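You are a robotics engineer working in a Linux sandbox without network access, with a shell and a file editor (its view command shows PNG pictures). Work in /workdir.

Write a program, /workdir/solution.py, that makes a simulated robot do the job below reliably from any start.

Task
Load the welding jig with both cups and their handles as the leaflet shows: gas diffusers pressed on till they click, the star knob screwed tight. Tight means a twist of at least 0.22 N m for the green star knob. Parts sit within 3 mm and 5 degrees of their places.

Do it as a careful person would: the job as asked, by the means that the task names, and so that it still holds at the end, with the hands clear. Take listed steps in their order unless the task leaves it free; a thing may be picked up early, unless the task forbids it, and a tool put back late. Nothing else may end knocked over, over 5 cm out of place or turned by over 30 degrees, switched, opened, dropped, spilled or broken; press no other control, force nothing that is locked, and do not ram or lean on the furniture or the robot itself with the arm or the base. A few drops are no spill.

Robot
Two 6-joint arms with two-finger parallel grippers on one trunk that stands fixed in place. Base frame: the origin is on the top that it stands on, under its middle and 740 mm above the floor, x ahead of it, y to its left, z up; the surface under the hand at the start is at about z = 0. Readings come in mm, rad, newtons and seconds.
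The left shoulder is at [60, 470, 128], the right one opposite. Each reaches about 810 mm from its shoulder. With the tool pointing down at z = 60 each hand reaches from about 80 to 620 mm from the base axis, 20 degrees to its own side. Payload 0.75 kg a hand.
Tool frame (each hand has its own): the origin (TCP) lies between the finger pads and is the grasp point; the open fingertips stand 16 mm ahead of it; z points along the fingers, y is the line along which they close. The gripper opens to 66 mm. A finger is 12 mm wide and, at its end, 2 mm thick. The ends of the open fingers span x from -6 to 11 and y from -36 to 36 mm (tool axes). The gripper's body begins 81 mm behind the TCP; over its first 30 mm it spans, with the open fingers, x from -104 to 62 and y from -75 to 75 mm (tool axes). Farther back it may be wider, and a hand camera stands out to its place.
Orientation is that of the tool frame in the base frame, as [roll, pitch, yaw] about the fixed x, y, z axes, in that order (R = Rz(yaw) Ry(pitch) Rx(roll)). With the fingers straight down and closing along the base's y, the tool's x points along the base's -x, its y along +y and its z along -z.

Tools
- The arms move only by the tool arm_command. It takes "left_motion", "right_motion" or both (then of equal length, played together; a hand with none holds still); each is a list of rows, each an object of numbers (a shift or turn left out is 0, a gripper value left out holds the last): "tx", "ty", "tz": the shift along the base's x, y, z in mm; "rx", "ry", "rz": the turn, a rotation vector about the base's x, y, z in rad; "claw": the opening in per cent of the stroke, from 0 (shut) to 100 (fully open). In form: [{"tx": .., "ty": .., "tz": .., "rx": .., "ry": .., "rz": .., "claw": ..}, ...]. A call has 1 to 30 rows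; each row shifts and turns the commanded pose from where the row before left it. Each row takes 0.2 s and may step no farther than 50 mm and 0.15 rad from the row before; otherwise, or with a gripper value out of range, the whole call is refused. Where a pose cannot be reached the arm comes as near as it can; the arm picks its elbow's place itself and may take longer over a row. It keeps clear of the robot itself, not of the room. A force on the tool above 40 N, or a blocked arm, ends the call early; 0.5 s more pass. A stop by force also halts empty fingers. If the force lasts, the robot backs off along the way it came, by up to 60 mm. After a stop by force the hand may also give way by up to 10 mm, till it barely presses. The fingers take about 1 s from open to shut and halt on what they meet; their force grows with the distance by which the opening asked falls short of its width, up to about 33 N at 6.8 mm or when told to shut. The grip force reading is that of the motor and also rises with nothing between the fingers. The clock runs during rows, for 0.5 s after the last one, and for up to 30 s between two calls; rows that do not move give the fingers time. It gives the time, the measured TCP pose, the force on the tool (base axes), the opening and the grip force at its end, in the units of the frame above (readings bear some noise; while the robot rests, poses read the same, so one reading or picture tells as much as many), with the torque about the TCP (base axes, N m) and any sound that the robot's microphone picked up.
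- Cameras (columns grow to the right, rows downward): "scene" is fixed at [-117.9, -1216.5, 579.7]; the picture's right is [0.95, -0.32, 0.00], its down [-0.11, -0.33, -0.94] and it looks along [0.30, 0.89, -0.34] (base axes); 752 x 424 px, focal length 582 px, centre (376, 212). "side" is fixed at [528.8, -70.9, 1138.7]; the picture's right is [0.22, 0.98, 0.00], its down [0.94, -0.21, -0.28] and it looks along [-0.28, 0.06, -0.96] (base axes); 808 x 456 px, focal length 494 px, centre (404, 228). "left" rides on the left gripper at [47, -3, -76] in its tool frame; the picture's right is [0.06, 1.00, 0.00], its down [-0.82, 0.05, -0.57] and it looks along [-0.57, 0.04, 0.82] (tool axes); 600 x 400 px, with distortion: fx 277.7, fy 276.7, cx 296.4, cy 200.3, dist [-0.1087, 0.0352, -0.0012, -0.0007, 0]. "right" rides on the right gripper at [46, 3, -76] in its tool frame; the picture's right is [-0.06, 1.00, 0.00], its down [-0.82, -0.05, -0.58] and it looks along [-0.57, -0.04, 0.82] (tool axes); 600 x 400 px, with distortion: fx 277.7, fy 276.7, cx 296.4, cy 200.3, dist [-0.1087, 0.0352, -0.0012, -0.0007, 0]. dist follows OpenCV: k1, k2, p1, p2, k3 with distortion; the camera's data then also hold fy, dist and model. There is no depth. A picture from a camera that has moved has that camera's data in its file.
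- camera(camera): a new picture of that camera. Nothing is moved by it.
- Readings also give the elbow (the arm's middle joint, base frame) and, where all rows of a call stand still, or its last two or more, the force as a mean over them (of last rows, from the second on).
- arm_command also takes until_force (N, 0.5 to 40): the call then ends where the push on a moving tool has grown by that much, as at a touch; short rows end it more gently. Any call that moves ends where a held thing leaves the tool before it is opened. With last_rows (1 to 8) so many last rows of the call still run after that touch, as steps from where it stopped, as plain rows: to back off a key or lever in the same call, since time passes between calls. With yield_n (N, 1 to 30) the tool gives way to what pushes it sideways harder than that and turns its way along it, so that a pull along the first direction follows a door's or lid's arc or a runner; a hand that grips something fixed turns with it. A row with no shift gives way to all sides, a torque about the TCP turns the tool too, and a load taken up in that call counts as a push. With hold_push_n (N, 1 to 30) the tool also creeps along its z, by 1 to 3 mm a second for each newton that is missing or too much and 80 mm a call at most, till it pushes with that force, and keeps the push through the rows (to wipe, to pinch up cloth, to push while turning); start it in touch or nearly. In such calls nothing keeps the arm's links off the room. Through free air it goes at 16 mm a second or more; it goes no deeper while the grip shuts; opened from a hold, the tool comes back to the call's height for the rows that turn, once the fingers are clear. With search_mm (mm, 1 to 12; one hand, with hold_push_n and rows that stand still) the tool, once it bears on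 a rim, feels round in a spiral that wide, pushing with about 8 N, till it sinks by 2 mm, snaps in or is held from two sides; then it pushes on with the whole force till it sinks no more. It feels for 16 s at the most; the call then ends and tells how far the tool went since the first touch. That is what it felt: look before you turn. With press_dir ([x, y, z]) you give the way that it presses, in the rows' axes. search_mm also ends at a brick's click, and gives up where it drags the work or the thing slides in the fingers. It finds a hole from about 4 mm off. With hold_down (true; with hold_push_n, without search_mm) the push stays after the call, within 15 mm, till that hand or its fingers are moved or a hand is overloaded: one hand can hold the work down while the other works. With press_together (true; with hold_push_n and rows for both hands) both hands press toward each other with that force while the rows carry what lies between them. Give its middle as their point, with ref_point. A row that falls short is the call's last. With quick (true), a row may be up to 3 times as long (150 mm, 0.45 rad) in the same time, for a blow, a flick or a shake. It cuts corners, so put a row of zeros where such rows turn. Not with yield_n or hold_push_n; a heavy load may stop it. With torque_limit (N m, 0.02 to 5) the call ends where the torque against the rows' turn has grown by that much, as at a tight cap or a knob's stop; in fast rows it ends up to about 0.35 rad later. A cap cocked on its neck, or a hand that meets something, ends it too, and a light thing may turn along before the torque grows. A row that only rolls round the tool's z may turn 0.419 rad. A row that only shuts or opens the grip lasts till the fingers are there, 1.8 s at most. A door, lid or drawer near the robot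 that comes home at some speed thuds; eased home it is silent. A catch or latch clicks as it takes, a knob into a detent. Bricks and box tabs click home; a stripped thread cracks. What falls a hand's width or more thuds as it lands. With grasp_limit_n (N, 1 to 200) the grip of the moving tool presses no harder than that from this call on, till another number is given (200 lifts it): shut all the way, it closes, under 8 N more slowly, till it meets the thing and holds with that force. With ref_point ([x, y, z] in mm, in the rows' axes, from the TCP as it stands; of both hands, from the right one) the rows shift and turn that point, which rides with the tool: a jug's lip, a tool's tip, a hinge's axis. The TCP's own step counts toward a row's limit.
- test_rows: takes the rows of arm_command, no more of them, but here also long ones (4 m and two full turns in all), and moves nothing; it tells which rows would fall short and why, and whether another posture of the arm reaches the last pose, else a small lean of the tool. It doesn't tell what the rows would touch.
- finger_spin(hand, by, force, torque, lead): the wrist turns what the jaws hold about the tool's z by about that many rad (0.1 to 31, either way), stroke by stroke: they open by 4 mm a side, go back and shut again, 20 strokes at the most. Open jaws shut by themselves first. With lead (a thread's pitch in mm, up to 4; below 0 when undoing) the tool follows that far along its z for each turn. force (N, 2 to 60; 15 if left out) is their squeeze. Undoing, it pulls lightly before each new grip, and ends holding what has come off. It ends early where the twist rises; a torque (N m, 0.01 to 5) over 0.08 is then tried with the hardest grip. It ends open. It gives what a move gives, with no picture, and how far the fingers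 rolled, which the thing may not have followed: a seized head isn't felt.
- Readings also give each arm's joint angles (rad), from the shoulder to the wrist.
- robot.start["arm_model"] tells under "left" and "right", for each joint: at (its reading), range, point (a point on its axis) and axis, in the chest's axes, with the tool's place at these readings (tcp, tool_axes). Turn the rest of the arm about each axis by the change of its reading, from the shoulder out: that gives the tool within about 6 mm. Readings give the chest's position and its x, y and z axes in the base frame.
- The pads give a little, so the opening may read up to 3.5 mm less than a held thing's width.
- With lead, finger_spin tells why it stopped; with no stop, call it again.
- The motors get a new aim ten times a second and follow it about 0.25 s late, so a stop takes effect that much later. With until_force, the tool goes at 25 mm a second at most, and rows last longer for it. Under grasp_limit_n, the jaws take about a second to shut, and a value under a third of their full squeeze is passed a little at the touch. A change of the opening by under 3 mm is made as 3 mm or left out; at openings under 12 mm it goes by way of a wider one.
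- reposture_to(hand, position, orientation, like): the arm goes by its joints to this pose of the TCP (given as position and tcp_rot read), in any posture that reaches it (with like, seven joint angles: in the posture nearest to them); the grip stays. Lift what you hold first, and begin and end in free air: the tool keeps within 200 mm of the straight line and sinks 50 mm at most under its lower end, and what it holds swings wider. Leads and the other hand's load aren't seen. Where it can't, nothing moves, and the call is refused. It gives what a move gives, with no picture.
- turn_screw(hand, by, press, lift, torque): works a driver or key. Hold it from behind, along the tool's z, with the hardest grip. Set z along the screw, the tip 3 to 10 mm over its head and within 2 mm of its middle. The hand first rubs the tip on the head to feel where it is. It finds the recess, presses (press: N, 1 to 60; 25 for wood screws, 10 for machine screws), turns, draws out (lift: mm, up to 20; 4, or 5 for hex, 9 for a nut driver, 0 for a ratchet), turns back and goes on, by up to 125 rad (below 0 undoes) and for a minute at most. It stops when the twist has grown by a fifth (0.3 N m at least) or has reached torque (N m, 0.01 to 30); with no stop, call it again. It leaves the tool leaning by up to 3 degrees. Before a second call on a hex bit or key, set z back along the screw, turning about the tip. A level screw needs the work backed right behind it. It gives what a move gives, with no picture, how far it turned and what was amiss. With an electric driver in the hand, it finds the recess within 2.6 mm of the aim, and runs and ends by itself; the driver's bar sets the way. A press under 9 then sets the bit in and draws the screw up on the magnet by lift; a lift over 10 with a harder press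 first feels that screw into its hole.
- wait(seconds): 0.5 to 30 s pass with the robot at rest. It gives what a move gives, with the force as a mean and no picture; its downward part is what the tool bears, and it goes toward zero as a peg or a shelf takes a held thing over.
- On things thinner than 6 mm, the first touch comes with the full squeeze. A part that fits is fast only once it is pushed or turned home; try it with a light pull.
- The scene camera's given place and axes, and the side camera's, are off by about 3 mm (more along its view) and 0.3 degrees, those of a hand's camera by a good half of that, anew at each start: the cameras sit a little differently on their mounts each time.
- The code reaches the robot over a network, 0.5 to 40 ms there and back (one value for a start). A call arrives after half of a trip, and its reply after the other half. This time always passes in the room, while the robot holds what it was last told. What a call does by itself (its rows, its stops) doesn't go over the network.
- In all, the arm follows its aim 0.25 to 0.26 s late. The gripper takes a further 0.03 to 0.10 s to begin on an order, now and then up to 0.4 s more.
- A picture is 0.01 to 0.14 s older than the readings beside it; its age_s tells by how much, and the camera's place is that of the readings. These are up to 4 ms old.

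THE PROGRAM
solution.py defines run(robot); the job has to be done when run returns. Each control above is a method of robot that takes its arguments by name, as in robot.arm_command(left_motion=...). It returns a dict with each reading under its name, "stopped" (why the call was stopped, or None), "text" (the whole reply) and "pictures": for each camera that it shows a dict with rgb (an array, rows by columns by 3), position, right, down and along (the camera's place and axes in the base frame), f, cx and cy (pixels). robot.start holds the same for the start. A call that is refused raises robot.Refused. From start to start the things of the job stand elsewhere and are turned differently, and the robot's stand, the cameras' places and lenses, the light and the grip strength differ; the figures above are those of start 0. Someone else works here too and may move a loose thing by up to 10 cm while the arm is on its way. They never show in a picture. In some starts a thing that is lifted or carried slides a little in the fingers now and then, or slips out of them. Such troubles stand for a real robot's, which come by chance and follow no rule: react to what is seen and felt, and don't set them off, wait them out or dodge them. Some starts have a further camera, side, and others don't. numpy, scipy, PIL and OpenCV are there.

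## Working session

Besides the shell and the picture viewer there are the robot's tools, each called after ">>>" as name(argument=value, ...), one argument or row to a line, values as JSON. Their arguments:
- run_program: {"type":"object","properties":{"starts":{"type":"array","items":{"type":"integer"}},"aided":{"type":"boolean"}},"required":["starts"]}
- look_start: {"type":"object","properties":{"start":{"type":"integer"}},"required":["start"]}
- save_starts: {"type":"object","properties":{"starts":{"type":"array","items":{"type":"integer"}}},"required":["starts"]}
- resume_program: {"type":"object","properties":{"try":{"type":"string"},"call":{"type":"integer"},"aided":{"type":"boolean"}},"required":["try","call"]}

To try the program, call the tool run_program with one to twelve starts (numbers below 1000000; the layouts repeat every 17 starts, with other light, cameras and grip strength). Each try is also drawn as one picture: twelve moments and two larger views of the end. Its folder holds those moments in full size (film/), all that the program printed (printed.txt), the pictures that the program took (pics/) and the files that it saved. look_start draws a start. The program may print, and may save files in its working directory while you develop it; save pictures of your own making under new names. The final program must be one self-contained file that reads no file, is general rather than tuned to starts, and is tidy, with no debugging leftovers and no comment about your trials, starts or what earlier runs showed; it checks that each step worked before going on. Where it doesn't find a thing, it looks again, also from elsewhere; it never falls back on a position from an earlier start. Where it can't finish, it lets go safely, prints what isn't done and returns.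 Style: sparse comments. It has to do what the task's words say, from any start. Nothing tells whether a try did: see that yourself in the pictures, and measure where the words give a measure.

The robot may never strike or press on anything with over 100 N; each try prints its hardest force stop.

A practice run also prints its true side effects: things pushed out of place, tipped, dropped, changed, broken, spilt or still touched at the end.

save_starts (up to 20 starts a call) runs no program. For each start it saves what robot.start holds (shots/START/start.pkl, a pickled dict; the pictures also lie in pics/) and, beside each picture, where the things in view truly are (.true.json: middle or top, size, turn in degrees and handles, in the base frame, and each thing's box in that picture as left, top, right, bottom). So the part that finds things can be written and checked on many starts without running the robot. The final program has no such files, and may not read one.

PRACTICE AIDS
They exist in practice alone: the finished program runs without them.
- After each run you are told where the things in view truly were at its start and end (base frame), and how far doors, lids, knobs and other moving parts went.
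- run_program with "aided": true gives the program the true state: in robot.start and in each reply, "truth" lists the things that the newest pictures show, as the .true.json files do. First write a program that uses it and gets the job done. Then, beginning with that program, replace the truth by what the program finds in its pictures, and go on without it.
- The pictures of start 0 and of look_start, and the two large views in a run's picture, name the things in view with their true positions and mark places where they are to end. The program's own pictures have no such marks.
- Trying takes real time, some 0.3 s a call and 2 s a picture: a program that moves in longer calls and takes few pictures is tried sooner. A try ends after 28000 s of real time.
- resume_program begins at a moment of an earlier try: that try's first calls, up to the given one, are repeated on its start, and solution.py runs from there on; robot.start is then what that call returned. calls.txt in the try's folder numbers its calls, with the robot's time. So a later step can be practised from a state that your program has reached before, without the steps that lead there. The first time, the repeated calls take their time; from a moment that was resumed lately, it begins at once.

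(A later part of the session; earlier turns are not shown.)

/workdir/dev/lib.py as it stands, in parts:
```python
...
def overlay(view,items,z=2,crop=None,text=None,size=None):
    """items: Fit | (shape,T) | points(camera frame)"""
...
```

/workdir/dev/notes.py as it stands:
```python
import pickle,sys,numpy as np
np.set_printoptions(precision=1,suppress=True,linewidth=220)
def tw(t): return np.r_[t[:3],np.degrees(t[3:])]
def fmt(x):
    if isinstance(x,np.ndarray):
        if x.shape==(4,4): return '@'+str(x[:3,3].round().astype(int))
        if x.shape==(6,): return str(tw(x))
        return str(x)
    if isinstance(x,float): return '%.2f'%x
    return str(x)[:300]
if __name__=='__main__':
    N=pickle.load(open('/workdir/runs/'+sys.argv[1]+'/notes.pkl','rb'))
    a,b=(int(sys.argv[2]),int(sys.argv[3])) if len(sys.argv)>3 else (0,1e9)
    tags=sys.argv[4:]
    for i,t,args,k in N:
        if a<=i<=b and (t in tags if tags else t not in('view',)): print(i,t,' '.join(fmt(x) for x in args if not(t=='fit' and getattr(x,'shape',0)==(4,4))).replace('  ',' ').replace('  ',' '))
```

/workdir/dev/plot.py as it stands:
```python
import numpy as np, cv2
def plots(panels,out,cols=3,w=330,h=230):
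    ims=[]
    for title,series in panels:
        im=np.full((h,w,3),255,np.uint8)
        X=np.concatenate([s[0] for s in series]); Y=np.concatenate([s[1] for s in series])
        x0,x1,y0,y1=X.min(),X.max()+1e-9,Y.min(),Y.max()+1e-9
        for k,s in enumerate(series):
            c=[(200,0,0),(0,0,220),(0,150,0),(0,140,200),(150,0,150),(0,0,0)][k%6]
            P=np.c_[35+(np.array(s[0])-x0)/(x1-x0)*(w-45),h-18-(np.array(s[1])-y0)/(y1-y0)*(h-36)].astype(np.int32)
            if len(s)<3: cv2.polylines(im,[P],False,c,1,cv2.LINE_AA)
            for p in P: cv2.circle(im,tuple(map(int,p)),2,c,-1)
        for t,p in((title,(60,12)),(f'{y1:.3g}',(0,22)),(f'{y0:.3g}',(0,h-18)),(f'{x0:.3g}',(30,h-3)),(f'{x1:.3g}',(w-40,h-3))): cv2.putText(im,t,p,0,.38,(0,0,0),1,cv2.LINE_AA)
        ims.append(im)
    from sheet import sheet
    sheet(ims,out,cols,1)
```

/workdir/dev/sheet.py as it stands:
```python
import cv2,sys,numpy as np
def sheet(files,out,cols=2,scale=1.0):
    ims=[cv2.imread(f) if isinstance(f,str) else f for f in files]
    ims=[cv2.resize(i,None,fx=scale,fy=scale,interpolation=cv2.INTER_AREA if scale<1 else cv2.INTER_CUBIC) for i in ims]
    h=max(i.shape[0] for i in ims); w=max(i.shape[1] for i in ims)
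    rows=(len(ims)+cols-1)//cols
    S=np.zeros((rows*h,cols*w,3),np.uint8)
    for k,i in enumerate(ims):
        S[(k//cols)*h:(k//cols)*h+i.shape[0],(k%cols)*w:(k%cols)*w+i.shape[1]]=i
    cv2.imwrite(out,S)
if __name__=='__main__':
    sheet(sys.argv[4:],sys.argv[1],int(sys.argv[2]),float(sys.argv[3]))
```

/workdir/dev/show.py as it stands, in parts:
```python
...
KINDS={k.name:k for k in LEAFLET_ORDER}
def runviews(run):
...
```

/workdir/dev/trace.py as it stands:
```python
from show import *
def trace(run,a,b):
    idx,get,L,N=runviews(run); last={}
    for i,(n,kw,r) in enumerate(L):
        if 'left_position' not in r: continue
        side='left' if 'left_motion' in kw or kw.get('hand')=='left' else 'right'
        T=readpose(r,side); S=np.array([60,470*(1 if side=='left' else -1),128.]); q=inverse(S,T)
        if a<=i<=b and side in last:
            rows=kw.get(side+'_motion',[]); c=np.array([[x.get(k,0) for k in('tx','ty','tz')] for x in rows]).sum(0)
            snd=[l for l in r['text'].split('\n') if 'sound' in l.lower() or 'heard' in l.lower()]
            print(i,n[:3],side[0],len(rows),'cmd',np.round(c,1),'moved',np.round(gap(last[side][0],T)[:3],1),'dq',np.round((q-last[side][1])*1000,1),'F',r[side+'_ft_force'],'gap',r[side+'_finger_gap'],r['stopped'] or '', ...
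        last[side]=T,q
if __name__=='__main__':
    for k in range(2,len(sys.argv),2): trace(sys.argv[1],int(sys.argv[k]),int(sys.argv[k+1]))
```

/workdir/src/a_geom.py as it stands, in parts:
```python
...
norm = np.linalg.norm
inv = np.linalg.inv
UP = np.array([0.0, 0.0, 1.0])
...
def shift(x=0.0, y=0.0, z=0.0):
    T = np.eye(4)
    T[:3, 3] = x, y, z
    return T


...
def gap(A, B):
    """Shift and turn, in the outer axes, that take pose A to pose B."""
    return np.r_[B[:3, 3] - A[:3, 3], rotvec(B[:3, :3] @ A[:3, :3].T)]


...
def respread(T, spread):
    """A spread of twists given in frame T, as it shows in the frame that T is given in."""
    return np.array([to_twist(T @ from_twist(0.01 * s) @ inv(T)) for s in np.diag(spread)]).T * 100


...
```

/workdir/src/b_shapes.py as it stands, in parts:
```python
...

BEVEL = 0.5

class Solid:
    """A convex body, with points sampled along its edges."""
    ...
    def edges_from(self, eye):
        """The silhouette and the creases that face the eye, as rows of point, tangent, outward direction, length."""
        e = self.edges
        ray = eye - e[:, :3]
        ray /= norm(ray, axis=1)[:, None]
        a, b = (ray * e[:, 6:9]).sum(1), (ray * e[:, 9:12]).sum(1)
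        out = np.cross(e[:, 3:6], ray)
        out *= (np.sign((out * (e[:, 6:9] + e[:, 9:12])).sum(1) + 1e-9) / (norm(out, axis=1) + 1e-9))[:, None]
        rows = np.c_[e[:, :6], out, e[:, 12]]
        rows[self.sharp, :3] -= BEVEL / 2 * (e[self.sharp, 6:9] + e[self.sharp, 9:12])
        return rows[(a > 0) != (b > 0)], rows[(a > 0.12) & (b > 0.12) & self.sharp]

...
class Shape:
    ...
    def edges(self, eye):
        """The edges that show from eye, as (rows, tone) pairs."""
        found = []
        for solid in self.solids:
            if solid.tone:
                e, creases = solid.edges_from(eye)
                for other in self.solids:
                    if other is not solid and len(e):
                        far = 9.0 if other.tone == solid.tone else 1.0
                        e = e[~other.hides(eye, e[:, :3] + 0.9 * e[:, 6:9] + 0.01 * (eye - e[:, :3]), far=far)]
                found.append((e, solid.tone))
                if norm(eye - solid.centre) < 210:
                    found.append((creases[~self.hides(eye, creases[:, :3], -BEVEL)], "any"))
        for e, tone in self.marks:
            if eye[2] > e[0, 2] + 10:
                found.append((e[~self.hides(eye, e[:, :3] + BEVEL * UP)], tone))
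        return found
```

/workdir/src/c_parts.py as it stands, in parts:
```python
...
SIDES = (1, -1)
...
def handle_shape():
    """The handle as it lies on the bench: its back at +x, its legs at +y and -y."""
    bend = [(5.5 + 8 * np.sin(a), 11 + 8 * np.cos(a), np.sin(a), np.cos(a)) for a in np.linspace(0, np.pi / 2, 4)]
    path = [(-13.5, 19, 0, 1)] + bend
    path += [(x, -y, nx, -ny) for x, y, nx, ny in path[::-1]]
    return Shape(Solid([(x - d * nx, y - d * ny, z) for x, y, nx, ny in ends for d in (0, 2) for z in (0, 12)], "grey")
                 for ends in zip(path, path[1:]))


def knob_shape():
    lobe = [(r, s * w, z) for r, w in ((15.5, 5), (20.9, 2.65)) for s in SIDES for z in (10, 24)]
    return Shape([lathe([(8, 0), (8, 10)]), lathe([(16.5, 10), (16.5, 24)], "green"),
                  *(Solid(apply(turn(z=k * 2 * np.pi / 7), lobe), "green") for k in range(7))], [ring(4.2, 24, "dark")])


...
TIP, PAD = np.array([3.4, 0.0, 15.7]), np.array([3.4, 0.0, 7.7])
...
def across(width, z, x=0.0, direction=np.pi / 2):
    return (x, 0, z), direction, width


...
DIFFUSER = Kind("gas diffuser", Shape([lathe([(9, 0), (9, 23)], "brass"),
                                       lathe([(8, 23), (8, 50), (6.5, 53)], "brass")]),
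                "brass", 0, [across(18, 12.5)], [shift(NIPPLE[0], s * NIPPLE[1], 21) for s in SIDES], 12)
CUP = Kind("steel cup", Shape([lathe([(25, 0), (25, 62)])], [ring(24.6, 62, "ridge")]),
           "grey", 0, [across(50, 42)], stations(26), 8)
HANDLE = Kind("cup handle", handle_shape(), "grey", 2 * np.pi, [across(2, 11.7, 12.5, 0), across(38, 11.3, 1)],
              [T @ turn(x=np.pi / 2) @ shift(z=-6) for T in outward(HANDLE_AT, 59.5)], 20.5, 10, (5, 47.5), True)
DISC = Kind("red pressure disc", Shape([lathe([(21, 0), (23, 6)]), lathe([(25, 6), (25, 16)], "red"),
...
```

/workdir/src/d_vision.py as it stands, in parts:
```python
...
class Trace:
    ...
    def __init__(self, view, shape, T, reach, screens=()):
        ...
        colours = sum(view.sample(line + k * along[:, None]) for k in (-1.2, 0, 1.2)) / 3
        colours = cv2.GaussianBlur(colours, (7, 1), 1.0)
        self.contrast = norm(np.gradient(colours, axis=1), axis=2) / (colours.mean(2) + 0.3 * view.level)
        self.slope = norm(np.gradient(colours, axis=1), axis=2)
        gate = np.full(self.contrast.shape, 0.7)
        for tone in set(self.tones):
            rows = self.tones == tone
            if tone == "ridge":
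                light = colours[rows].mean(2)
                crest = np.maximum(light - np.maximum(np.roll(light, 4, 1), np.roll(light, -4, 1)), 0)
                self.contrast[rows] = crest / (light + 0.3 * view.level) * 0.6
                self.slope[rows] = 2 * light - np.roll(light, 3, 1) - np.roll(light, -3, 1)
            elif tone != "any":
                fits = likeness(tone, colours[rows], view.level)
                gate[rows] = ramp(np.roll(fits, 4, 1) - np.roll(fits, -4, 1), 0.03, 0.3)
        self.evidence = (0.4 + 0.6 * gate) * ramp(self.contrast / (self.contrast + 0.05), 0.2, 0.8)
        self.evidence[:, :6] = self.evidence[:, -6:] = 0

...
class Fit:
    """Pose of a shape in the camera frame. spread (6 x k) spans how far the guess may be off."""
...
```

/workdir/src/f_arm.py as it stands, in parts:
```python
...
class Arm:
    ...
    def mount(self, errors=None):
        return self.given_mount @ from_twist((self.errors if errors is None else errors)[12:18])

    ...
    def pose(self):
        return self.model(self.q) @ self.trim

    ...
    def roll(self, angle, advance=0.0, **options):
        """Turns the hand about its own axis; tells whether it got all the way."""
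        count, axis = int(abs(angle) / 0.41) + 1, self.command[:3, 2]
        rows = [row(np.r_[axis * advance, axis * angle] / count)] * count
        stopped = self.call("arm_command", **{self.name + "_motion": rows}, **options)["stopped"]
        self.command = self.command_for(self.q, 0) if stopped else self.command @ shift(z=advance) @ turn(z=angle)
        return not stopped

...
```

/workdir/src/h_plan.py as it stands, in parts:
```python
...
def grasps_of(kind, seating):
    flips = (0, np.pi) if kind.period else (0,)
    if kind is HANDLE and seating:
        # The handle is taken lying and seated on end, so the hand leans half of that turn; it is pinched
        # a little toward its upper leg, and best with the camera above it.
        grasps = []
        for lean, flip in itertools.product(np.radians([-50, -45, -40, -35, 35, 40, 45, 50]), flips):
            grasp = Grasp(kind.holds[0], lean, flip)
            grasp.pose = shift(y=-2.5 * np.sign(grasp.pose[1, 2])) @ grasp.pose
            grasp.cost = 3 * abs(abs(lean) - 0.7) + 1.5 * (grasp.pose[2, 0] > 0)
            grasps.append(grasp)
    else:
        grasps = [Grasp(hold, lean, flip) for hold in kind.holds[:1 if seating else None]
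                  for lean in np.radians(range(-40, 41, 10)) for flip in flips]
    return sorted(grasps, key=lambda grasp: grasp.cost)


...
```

View /workdir/pics/s.png

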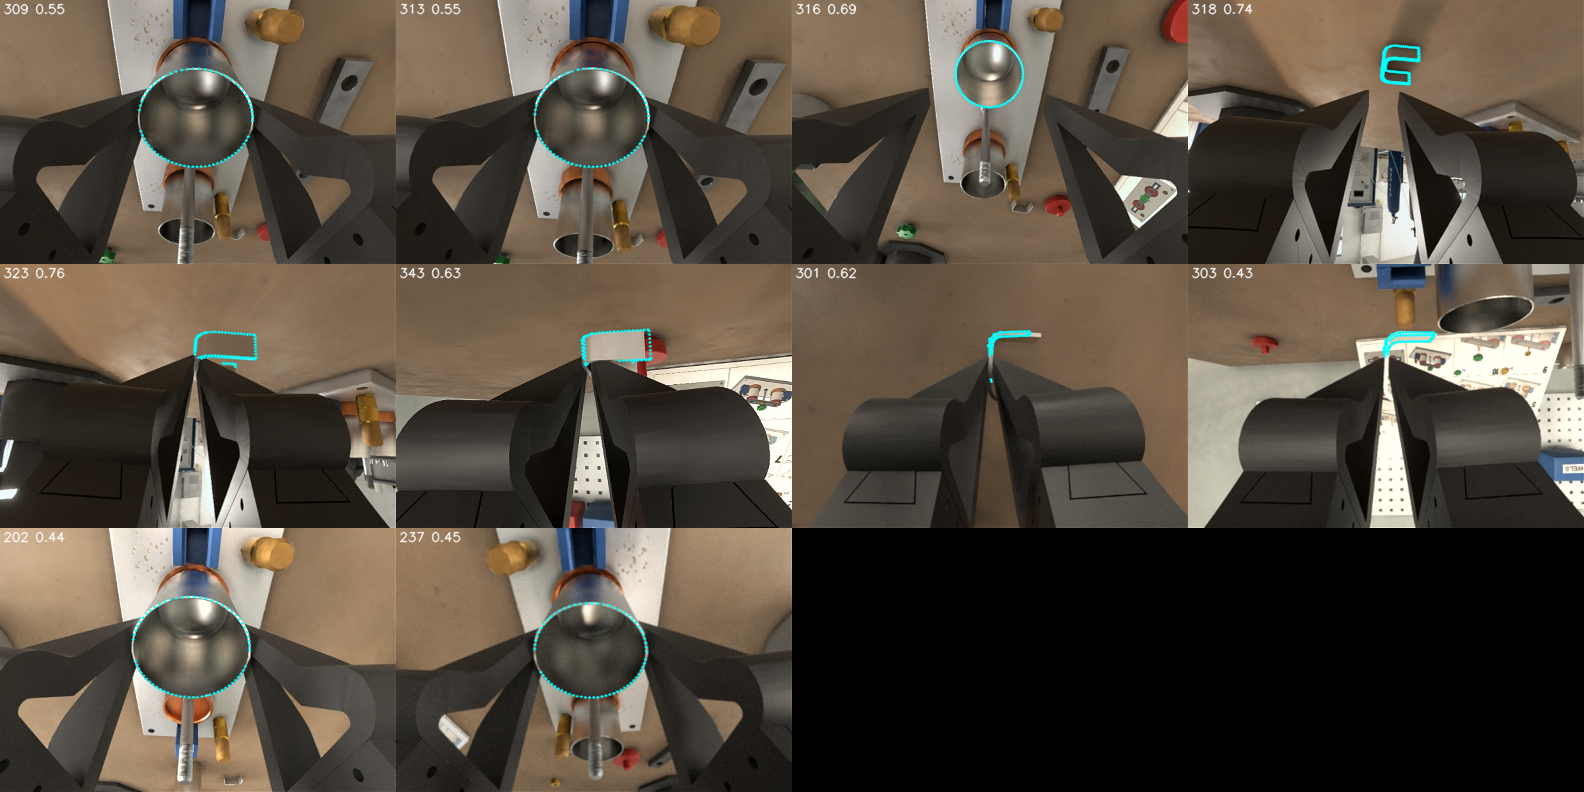

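```bash
cd /workdir/dev && export OMP_NUM_THREADS=1 && cat lib.py | head -60; grep -h -A12 '"small cup handle"' ../shots/0/pics/*side*.true.json | tr -d ' \n' | cut -c1-300
cat > hcal.py <<'E'
from show import *
import lib
def hshape(g,bend_r=8,leg=0):
    bend = [(13.5-bend_r + (bend_r+g) * np.sin(a), 19-bend_r + (bend_r+g) * np.cos(a), np.sin(a), np.cos(a)) for a in np.linspace(0, np.pi / 2, 4)]
    path = [(-13.5-g-leg, 19+g, 0, 1)] + bend
    path += [(x, -y, nx, -ny) for x, y, nx, ny in path[::-1]]
    return Shape(Solid([(x - d * nx, y - d * ny, z) for x, y, nx, ny in ends for d in (0, 2+2*g) for z in (-g, 12+g)], "grey")
                 for ends in zip(path, path[1:]))
V=[]
for run in ('019_start34','019_start38','019_start39'):
    idx,get,L,N=runviews(run)
    I=[i for i,t,a,k in N if t=='hover']
    n=0
    for i in I:
        f=[a for j,t,a,k in N if j==i and t=='fit']
        if f[0][0]=='cup handle' and n<5: V.append((run,i,get(i),max(f,key=lambda a:a[1])[3])); n+=1
for g in (0,.15,.3,.45,.6):
    sh=hshape(g); out=[]
    for run,i,v,T in V:
        f=Fit(v,sh,T,[4,4,4,.005,.005,.05]); out.append((f.support,f.score,(v.pose@f.pose)[2,3]))
    out=np.array(out); print(g,out.mean(0).round(2),out[:,2].round(1))
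E
python3 hcal.py
```

```text
import glob,json,pickle,sys,os,time
sys.path.insert(0,'/workdir/dev')
for f in sorted(glob.glob('/workdir/src/[a-y]_*.py')): exec(compile(open(f).read(),f,'exec'))
from sheet import sheet
from plot import plots
np.set_printoptions(precision=2,suppress=True,linewidth=200)
def load(png):
    d=json.load(open(png[:-4]+'.json')); d['rgb']=cv2.imread(png)[...,::-1].copy(); return d
def runpics(run):
    """(file, picture dict, last reading, truth) for each camera call"""
    L=pickle.load(open(run+'/log.pkl','rb'))
    fs=sorted((f for f in glob.glob(run+'/pics/*.png') if '/000_' not in f),key=lambda f:int(os.path.basename(f).split('_')[0])); out=[]; last=L[0][2]
    for name,kw,r in L[1:]:
        if name=='camera': out.append((fs[len(out)],kw['camera'],last,r.get('truth')))
        elif 'left_position' in r: last=r
    return out
def readpose(r,side):
    T=shift(*r[side+'_position']); T[:3,:3]=Rotation.from_euler('xyz',r[side+'_tcp_rot']).as_matrix(); return T
def overlay(view,items,z=2,crop=None,text=None,size=None):
    """items: Fit | (shape,T) | points(camera frame)"""
    pts=[]
    for it in items:
        if isinstance(it,Fit):
            if hasattr(it,'trace'): pts+=[(u,(0,255,0) if h else (0,0,255)) for u,h in zip(view.project(apply(it.pose,it.trace.points)),it.hit)]
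        elif isinstance(it,tuple): pts+=[(u,(255,255,0)) for u in Trace(view,it[0],it[1],1).uv]
        else: pts+=[(u,(255,0,255)) for u in view.project(it)]
    if crop=='auto' and pts:
        U=np.array([p[0] for p in pts]); c=(U.min(0)+U.max(0))/2; r=(U.max(0)-U.min(0)).max()/2+8; crop=(c[0]-r,c[1]-r,c[0]+r,c[1]+r)
    if crop is None or crop=='auto': crop=(0,0,*view.size)
    if size: z=size/(crop[2]-crop[0])
    M=np.array([[z,0,-z*crop[0]],[0,z,-z*crop[1]]],float)
    im=cv2.warpAffine(np.clip(view.rgb[...,::-1],0,255).astype('u1'),M,(round(z*(crop[2]-crop[0])),round(z*(crop[3]-crop[1]))),flags=cv2.INTER_CUBIC)
    for u,c in pts:
        if np.abs(u).max()<5000: cv2.circle(im,tuple(int(v) for v in np.round((M@np.r_[u,1])*16)),12,c,-1,cv2.LINE_AA,4)
    if text: cv2.putText(im,text,(3,13),0,.42,(255,255,255),1,cv2.LINE_AA)
    return im
{"time_s":0.0,"things":[{"name":"coppernest","centre":[162.0,162.0,9.0],"size":[58.0,58.0,18.0],"yaw":32.0,"tilt":0,"foot_top_z":[0.0,18.0],"box":[455,198,477,212]},{"name":"bluehandleblock","centre":[462.0,143.0,23.0],"size":[30.0,26.0,45.0],"yaw":159.0,"tilt":0,"foot_top_z":[0.0,45.0],"box":[483,3
0 [ 0.76 28.81  1.17] [ 2.6  2.6  2.5  2.8  2.5  0.8  1.1  0.6  0.8  1.3 -0.7  0.5 -1.1 -0.9  2.3]
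0.15 [ 0.89 35.49  0.93] [2.1 2.  1.9 1.9 1.7 0.2 0.2 0.4 0.5 0.7 0.1 0.8 0.1 0.7 0.6]
0.3 [ 0.9  43.73  0.15] [ 1.   1.1  0.9  0.8  0.7  0.1 -0.7  0.   0.   0.2 -0.4 -0.3 -0.4 -0.3 -0.4]
0.45 [ 0.89 41.16 -0.58] [-0.2 -0.2 -0.3 -0.4 -0.4 -0.1 -1.6 -0.4 -0.5 -0.3 -0.8 -0.8 -0.9 -0.8 -1. ]
0.6 [ 0.83 32.33 -1.24] [-1.2 -1.2 -1.3 -1.4 -1.2 -0.3  0.3 -1.7 -1.8 -1.3 -1.3 -1.5 -1.6 -1.5 -1.7]
```

```bash
cd /workdir/dev && export OMP_NUM_THREADS=1 && cat >> hcal.py <<'E'
for g,r,leg in (.3,7,0),(.3,9,0),(.3,8,.25),(.3,8,-.25):
    sh=hshape(g,r,leg); out=[]
    for run,i,v,T in V:
        f=Fit(v,sh,T,[4,4,4,.005,.005,.05]); out.append((f.support,f.score,(v.pose@f.pose)[2,3]))
    out=np.array(out); print(g,r,leg,out.mean(0).round(2))
sh=hshape(.3); ims=[]
for run,i,v,T in V[::4]:
    f=Fit(v,sh,T,[4,4,4,.005,.005,.05]); ims.append(overlay(v,[f],crop='auto',size=390,text='%.2f'%f.support))
for run,I in ('019_start38',(323,327,343,362)),('019_start39',(301,303,318)),('019_start34',(266,)):
    idx,get,L,N=runviews(run)
    for i in I:
        v=get(i); a=[a for t,a in v.notes if t=='fit'][0]; T=a[3]; P=v.pose@T
        f=Fit(v,sh,T,respread(inv(v.mount@T)@shift(*PAD),[1.5,.4,1.5,.02,.15,.03])); print(run,i,round(f.support,2),f.length.round(),gap(v.mount@T,v.mount@f.pose)*[1,1,1,57,57,57],v.opening)
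        ims.append(overlay(v,[f],crop='auto',size=390,text='%d %.2f'%(i,f.support)))
sheet(ims,'/workdir/pics/s.png',4)
E
sed -i 's/for g in (0,.15,.3,.45,.6)/for g in (.3,)/' hcal.py; python3 hcal.py
```

```text
0.3 [ 0.9  43.73  0.15] [ 1.   1.1  0.9  0.8  0.7  0.1 -0.7  0.   0.   0.2 -0.4 -0.3 -0.4 -0.3 -0.4]
0.3 7 0 [ 0.89 41.79 -0.16]
0.3 9 0 [ 0.88 39.49  0.34]
0.3 8 0.25 [ 0.9  42.77 -0.06]
0.3 8 -0.25 [ 0.89 43.42  0.37]
019_start38 323 0.89 380.0 [ 0.47 -0.04  0.06  0.04  0.55 -0.43] 0.8
019_start38 327 0.95 386.0 [-1.79  0.16  0.6  -0.21 -4.14  0.21] 0.8
019_start38 343 0.67 344.0 [ 1.42 -0.14 -0.73 -0.29  4.98  0.08] 2.2
019_start38 362 0.88 325.0 [-0.32 -0.16 -0.04  0.06  0.47  1.45] 1.7
019_start39 301 0.86 314.0 [ 0.05 -0.18  0.03 -0.33  0.7   2.41] 2.0
019_start39 303 0.67 314.0 [ 0.05 -0.07  0.09 -0.18  0.23  1.49] 2.0
019_start39 318 0.87 301.0 [-0.19  0.01 -0.23 -0.19  1.73  0.59] 1.2
019_start34 266 0.8 463.0 [-1.16  0.11  1.18 -0.07 -1.83  0.49] 0.8
```

View /workdir/pics/s.png

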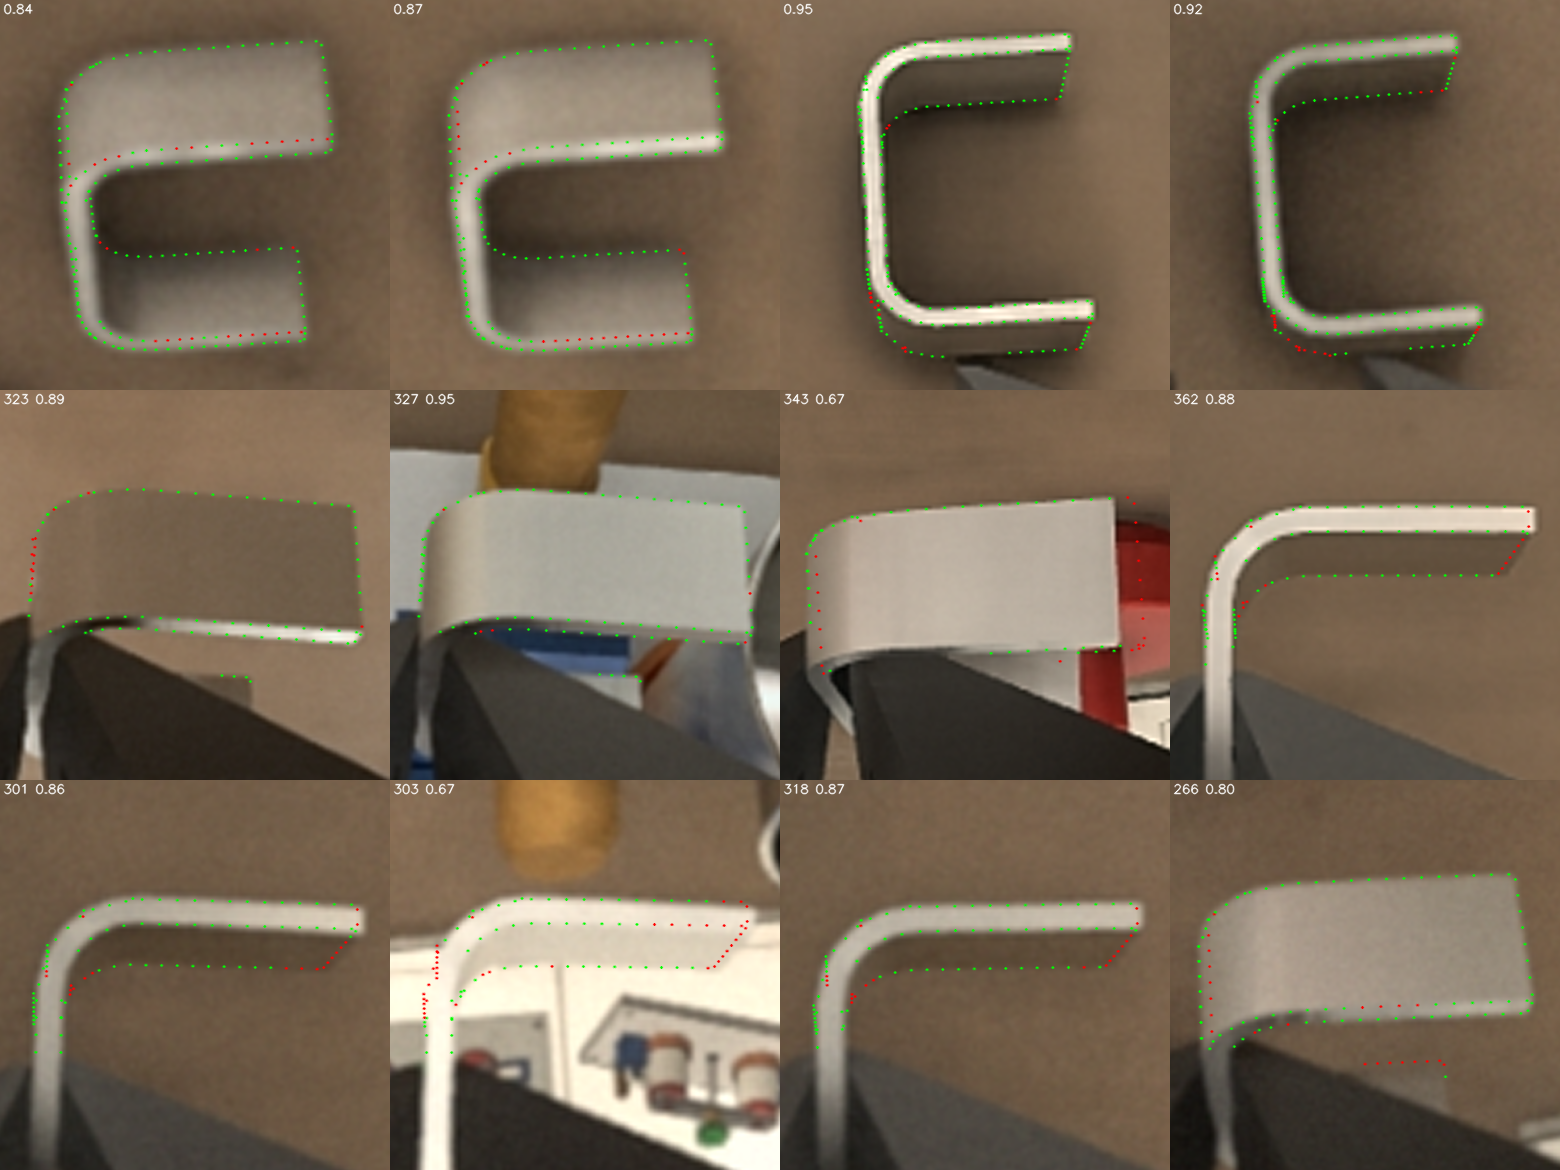

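```bash
cd /workdir/dev && export OMP_NUM_THREADS=1 && python3 trace.py 019_start36 330 380 | grep -B4 -A2 "left the" | cut -c1-230; python3 notes.py 019_start36 335 352 move inhand grip trouble| cut -c1-150
cd /workdir && python3 - <<'E'
p='src/c_parts.py'; s=open(p).read()
a=s.index('    bend = [(5.5'); b=s.index('def knob_shape')
s=s[:a]+'''    bend = [(5.5 + 8.3 * np.sin(a), 11 + 8.3 * np.cos(a), np.sin(a), np.cos(a)) for a in np.linspace(0, np.pi / 2, 4)]
    path = [(-13.8, 19.3, 0, 1)] + bend
    path += [(x, -y, nx, -ny) for x, y, nx, ny in path[::-1]]
    sections = [[(x - d * nx, y - d * ny, z) for d in (0, 2.6) for z in (-0.3, 12.3)] for x, y, nx, ny in path]
    return Shape(Solid(a + b, "grey") for a, b in zip(sections, sections[1:]))


'''+s[b:]
s=s.replace('across(2, 11.7, 12.5, 0)','across(2, 12.7, 12.5, 0)').replace('20.5, 10, (5, 47.5)','20.5, 12, (5, 47.5)')
open(p,'w').write(s)
p='src/h_plan.py'; s=open(p).read()
s=s.replace('shift(y=-2.5 * np.sign(grasp.pose[1, 2]))','shift(y=15 * (abs(lean) - 0.75) * np.sign(grasp.pose[1, 2]))')
s=s.replace('''it is pinched
        # a little toward its upper leg, and best with the camera above it.''','''it is pinched
        # just clear of its upper bend, and best with the camera above it.''')
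open(p,'w').write(s)
p='src/d_vision.py'; s=open(p).read()
a=s.index('                light = colours[rows].mean(2)'); b=s.index('            elif tone != "any"')
s=s[:a]+'''                half = int(np.clip(round(RW * np.median(norm(g, axis=1))), 1, 3))
                light = cv2.blur(colours[rows].mean(2), (2 * half - 1, 1))
                flanks = np.array([np.roll(light, way * (2 * half + 2), 1) for way in SIDES])
                self.contrast[rows] = np.maximum(light - flanks.max(0), 0) / (light + 0.3 * view.level) * 0.6
                self.slope[rows] = 2 * light - flanks.sum(0)
'''+s[b:]
open('/tmp/d_new.py','w').write(s)
E
cd dev; cat > ctest.py <<'E'
from show import *
import lib
V=collections.defaultdict(list)
for run in sorted(glob.glob('/workdir/runs/019_*')):
    run=os.path.basename(run); idx,get,L,N=runviews(run); n=collections.Counter()
    for i,tag,a,k in N:
        if tag in('hover','inhand','check'):
            f=[a for j,t,a,k in N if j==i and t=='fit']; key=tag,f[0][0]; n[key]+=1
            if n[key]<=4 and (tag=='hover' or 'steel' in key[1]): V[key].append((run,i,get(i),f[0][3]))
def ev(key,spread):
    out=[]
    for run,i,v,T in V[key]:
        f=lib.Fit(v,KINDS[key[1]].shape,T,spread); out.append((f.support,f.score,(v.pose@f.pose)[2,3]))
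    out=np.array(out); print(key,out.mean(0).round(2),'min %.2f'%out[:,0].min(),out[:,2].round(1) if key[0]!='inhand' else '')
for key in V:
    if key[0]=='hover': ev(key,[3,3,3,.005,.005,.05])
def cup():
    ev(('hover','steel cup'),[3,3,3,.005,.005,.05]); ev(('inhand','steel cup'),[1,1,1,.03,.03,.03]); ev(('check','steel cup'),[1.5,1.5,3,.04,.04,.04])
cup()
exec(open('/tmp/d_new.py').read(),lib.__dict__)
for lib.RW in .5,.7:
    print(lib.RW); cup()
E
python3 ctest.py
```

```text
340 arm r 8 cmd [ -2.5   3.8 -67.9] moved [ -6.5   1.2 -67.4] dq [   7.4   59.7  143.8   -6.1 -198.1   18.5] F [-2.2, -0.8, -0.9] gap 63.6 
341 arm r 4 cmd [ 0.6  0.4 -1.1] moved [ 3.1  1.1 -0.3] dq [-0.3  6.  -8.8  2.3 -4.4 -5.1] F [5.0, 0.5, -0.4] gap 63.6 
342 arm r 1 cmd [0. 0. 0.] moved [0.1 0.1 0. ] dq [ 0.1 -0.8  1.4 -0.  -2.5  0.2] F [4.7, 1.8, 3.1] gap 48.4 
343 arm r 6 cmd [ 0.4 -0.4 25.4] moved [-0.3  0.5 25.3] dq [  0.4 -33.6 -37.4   3.3  71.    0.7] F [0.0, 0.3, -1.4] gap 48.4 
345 arm r 20 cmd [-289.8  317.    24. ] moved [-29.5  74.1  79.5] dq [ 182.3  -74.2 -159.5   -6.3  247.5  -57.3] F [-2.2, -0.8, -0.9] gap 0.0 stopped in row 6 (right hand): the held thing left the tool; the commanded pose is now t
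346 arm r 1 cmd [0. 0. 0.] moved [0.4 0.9 0.2] dq [ 0.5  0.5 -1.4  2.2 -1.9  0.3] F [-2.4, 0.7, 0.0] gap 64.4 
347 rep r 0 cmd 0.0 moved [-1.7 -0.7 -1.6] dq [-0.3  4.2 -0.9  1.1 10.8  0.1] F [-5.3, -2.7, -1.2] gap 64.4 
336 move steel cup right 0.05 True @[-3 0 50] @[ 286 -373 0] @[ 0 -60 26]
342 grip steel cup 48.40 [-1.2 0.2 -0.4 0. 0.2 0.1]
344 inhand steel cup 0.62 [-1.3 -0.1 0.2 0. -0.9 -0. ] 48.40
345 trouble the right arm stopped: stopped in row 6 (right hand): the held thing left the tool; the commanded pose is now the measured one
('hover', 'copper nest') [ 0.99 47.51  2.03] min 0.96 [1.2 1.7 4.1 4.  4.2 4.2 1.3 1.1 1.8 1.5 1.9 2.  0.8 0.9 1.2 0.8 2. ]
('hover', 'blue handle block') [ 0.89 29.38  1.88] min 0.00 [2.6 2.8 2.9 0.  1.5 1.3 1.8 1.3 1.7 2.2 1.5 1.9 2.2 1.6 1.8 2.4 2.3]
('hover', 'gas diffuser') [ 0.83 12.24 -0.82] min 0.65 [-1.1 -0.5 -0.7 -0.4 -1.3 -0.2 -1.3 -0.8 -0.5 -1.3]
('hover', 'steel cup') [ 0.89 29.26  0.02] min 0.82 [-0.1 -0.1 -0.  -0.3  0.4  0.3  0.1 -0.   0.  -0.1 -0.3  0.  -0.1 -0.   0.   0.6]
('hover', 'cup handle') [ 0.89 43.23  0.14] min 0.80 [ 0.9  1.   0.9  0.7  0.1 -0.7  0.   0.  -0.4 -0.3 -0.4 -0.3]
('hover', 'steel cup') [ 0.89 29.26  0.02] min 0.82 [-0.1 -0.1 -0.  -0.3  0.4  0.3  0.1 -0.   0.  -0.1 -0.3  0.  -0.1 -0.   0.   0.6]
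('inhand', 'steel cup') [ 0.57 19.93 30.45] min 0.42 
('check', 'steel cup') [ 0.62 18.   25.78] min 0.43 [25.2 25.9 26.2 25.8 25.9 25.8 25.5 25.8]
0.5
('hover', 'steel cup') [ 0.89 29.5   0.02] min 0.82 [-0.1 -0.1 -0.  -0.3  0.4  0.3  0.1 -0.   0.  -0.1 -0.3  0.  -0.2 -0.   0.   0.6]
('inhand', 'steel cup') [ 0.62 25.82 30.48] min 0.50 
('check', 'steel cup') [ 0.64 18.5  25.9 ] min 0.45 [25.3 26.  26.2 25.9 26.1 25.9 25.7 26. ]
0.7
('hover', 'steel cup') [ 0.89 29.5   0.02] min 0.82 [-0.1 -0.1 -0.  -0.3  0.4  0.3  0.1 -0.   0.  -0.1 -0.3  0.  -0.2 -0.   0.   0.6]
('inhand', 'steel cup') [ 0.61 25.32 30.5 ] min 0.49 
('check', 'steel cup') [ 0.65 18.35 25.96] min 0.45 [25.3 26.  26.2 25.9 26.7 25.9 25.7 26. ]
```

```bash
cd /workdir && export OMP_NUM_THREADS=1 && sed 's/RW \*/0.5 */' /tmp/d_new.py > src/d_vision.py && cd dev && cat > ctest2.py <<'E'
from show import *
import lib
V=collections.defaultdict(list)
for run in sorted(glob.glob('/workdir/runs/019_*')):
    run=os.path.basename(run); idx,get,L,N=runviews(run); n=collections.Counter()
    for i,tag,a,k in N:
        if tag in('hover','inhand','check'):
            f=[a for j,t,a,k in N if j==i and t=='fit']; key=tag,f[0][0]; n[key]+=1
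            if n[key]<=2: V[key].append((run,i,get(i),f[0][3]))
src=open('/workdir/src/b_shapes.py').read()
for bev in .25,.1,0:
    exec(src.replace('BEVEL / 2',str(bev)),lib.__dict__); exec(open('/workdir/src/c_parts.py').read(),lib.__dict__)
    K={k.name:k for k in lib.LEAFLET_ORDER}; print(bev)
    for key in sorted(V):
        if 'cup' in key[1]: continue
        out=[]
        for run,i,v,T in V[key]:
            f=lib.Fit(v,K[key[1]].shape,T,[1.5,1.5,3,.005,.005,.02]); out.append((f.support,f.score,(v.pose@f.pose)[2,3]))
        print('  ',key,np.median(out,0).round(2))
ims=[overlay(v,[Fit(v,CUP.shape,T,[1.5,1.5,3,.04,.04,.04])],crop='auto',size=390) for key in(('check','steel cup'),('inhand','steel cup')) for run,i,v,T in V[key][:8:2]]
sheet(ims,'/workdir/pics/s.png',4)
E
python3 ctest2.py
```

```text
0.25
   ('check', 'blue handle block') [ 0.91 35.61 17.17]
   ('check', 'copper nest') [ 1.   42.09 17.04]
   ('check', 'gas diffuser') [ 0.91 17.42 20.1 ]
   ('hover', 'blue handle block') [ 0.93 28.74  1.99]
   ('hover', 'copper nest') [ 1.   47.66  1.4 ]
   ('hover', 'gas diffuser') [ 0.85 12.09 -0.71]
   ('inhand', 'blue handle block') [ 0.84 52.53 33.56]
   ('inhand', 'copper nest') [ 1.   57.58 30.72]
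   ('inhand', 'gas diffuser') [ 0.8  20.52 35.66]
0.1
   ('check', 'blue handle block') [ 0.91 35.11 15.9 ]
   ('check', 'copper nest') [ 1.   41.78 16.11]
   ('check', 'gas diffuser') [ 0.85 16.   20.15]
   ('hover', 'blue handle block') [ 0.93 30.63  0.81]
   ('hover', 'copper nest') [ 1.   47.66  0.47]
   ('hover', 'gas diffuser') [ 0.77 10.93 -0.69]
   ('inhand', 'blue handle block') [ 0.86 48.29 32.74]
   ('inhand', 'copper nest') [ 1.   56.23 30.1 ]
   ('inhand', 'gas diffuser') [ 0.69 18.32 35.21]
0
   ('check', 'blue handle block') [ 0.92 34.05 15.01]
   ('check', 'copper nest') [ 1.   41.49 15.5 ]
   ('check', 'gas diffuser') [ 0.81 15.64 20.11]
   ('hover', 'blue handle block') [ 0.93 31.53 -0.04]
   ('hover', 'copper nest') [ 1.   47.57 -0.14]
   ('hover', 'gas diffuser') [ 0.72 10.49 -0.74]
   ('inhand', 'blue handle block') [ 0.86 44.33 32.1 ]
   ('inhand', 'copper nest') [ 1.  55.  29.7]
   ('inhand', 'gas diffuser') [ 0.65 17.41 34.76]
```

View /workdir/pics/s.png

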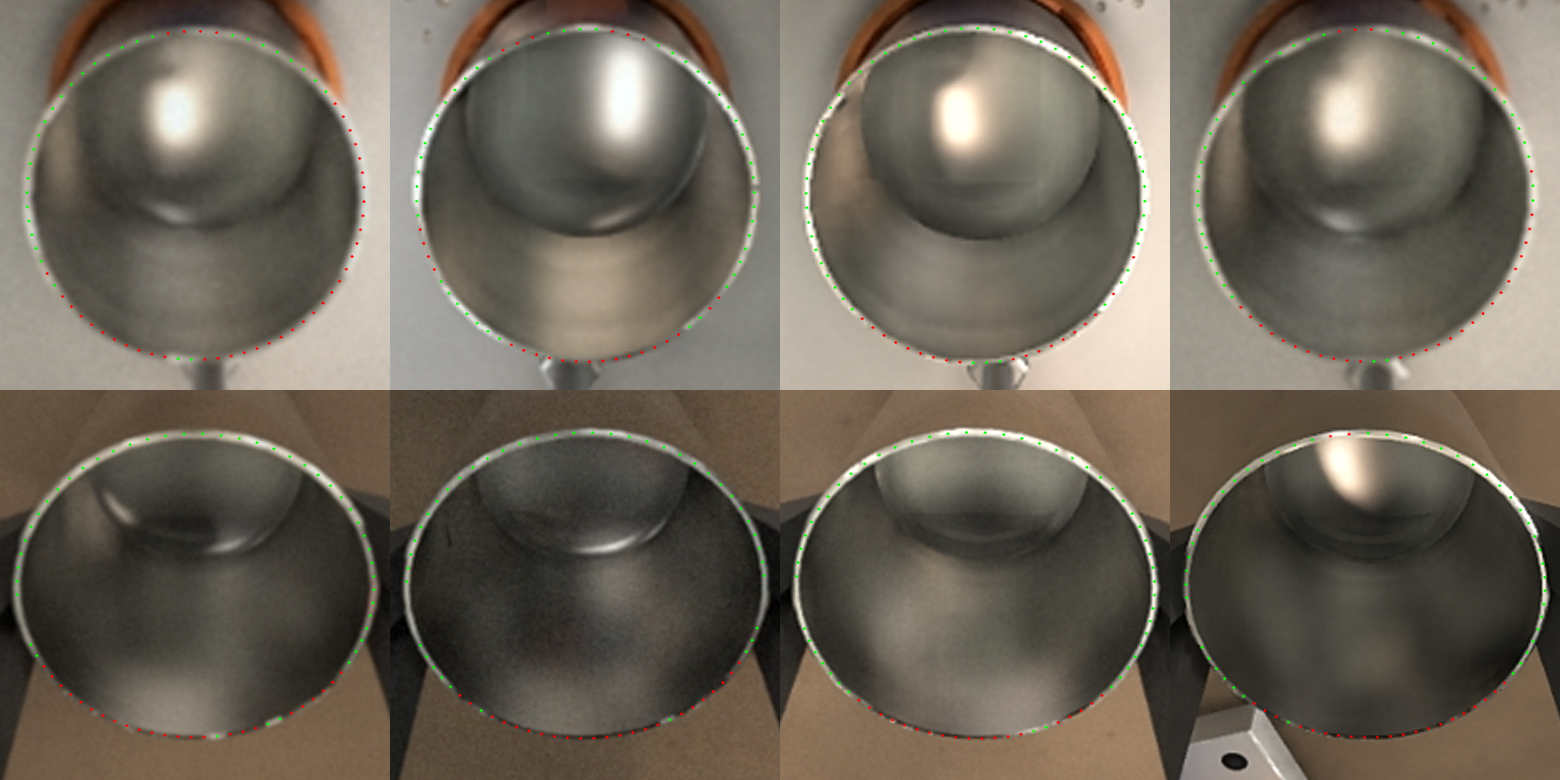

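```bash
cd /workdir && export OMP_NUM_THREADS=1 && python3 - <<'E'
p='src/b_shapes.py'; s=open(p).read()
s=s.replace('BEVEL = 0.5','BEVEL = 0.2').replace('-BEVEL)]','-0.5)]').replace('BEVEL * UP','0.5 * UP')
open(p,'w').write(s)
p='src/c_parts.py'; s=open(p).read()
s=s.replace('8.3 * np','8.2 * np').replace('(-13.8, 19.3,','(-13.7, 19.2,').replace('(0, 2.6) for z in (-0.3, 12.3)','(0, 2.4) for z in (-0.15, 12.15)')
open(p,'w').write(s)
E
cd dev; python3 - <<'E'
from show import *
ims=[]
for run,I in ('019_start39',(303,)),('019_start38',(325,331)):
    idx,get,L,N=runviews(run)
    for i in I:
        v=get(i); T=min((inv(v.pose)@s for s in DIFFUSER.seats),key=lambda T:norm(T[:3,3]))
        ims.append(overlay(v,[(DIFFUSER.shape,T)],crop='auto',size=520))
sheet(ims,'/workdir/pics/s.png',3)
E
```

```text
(no output)
```

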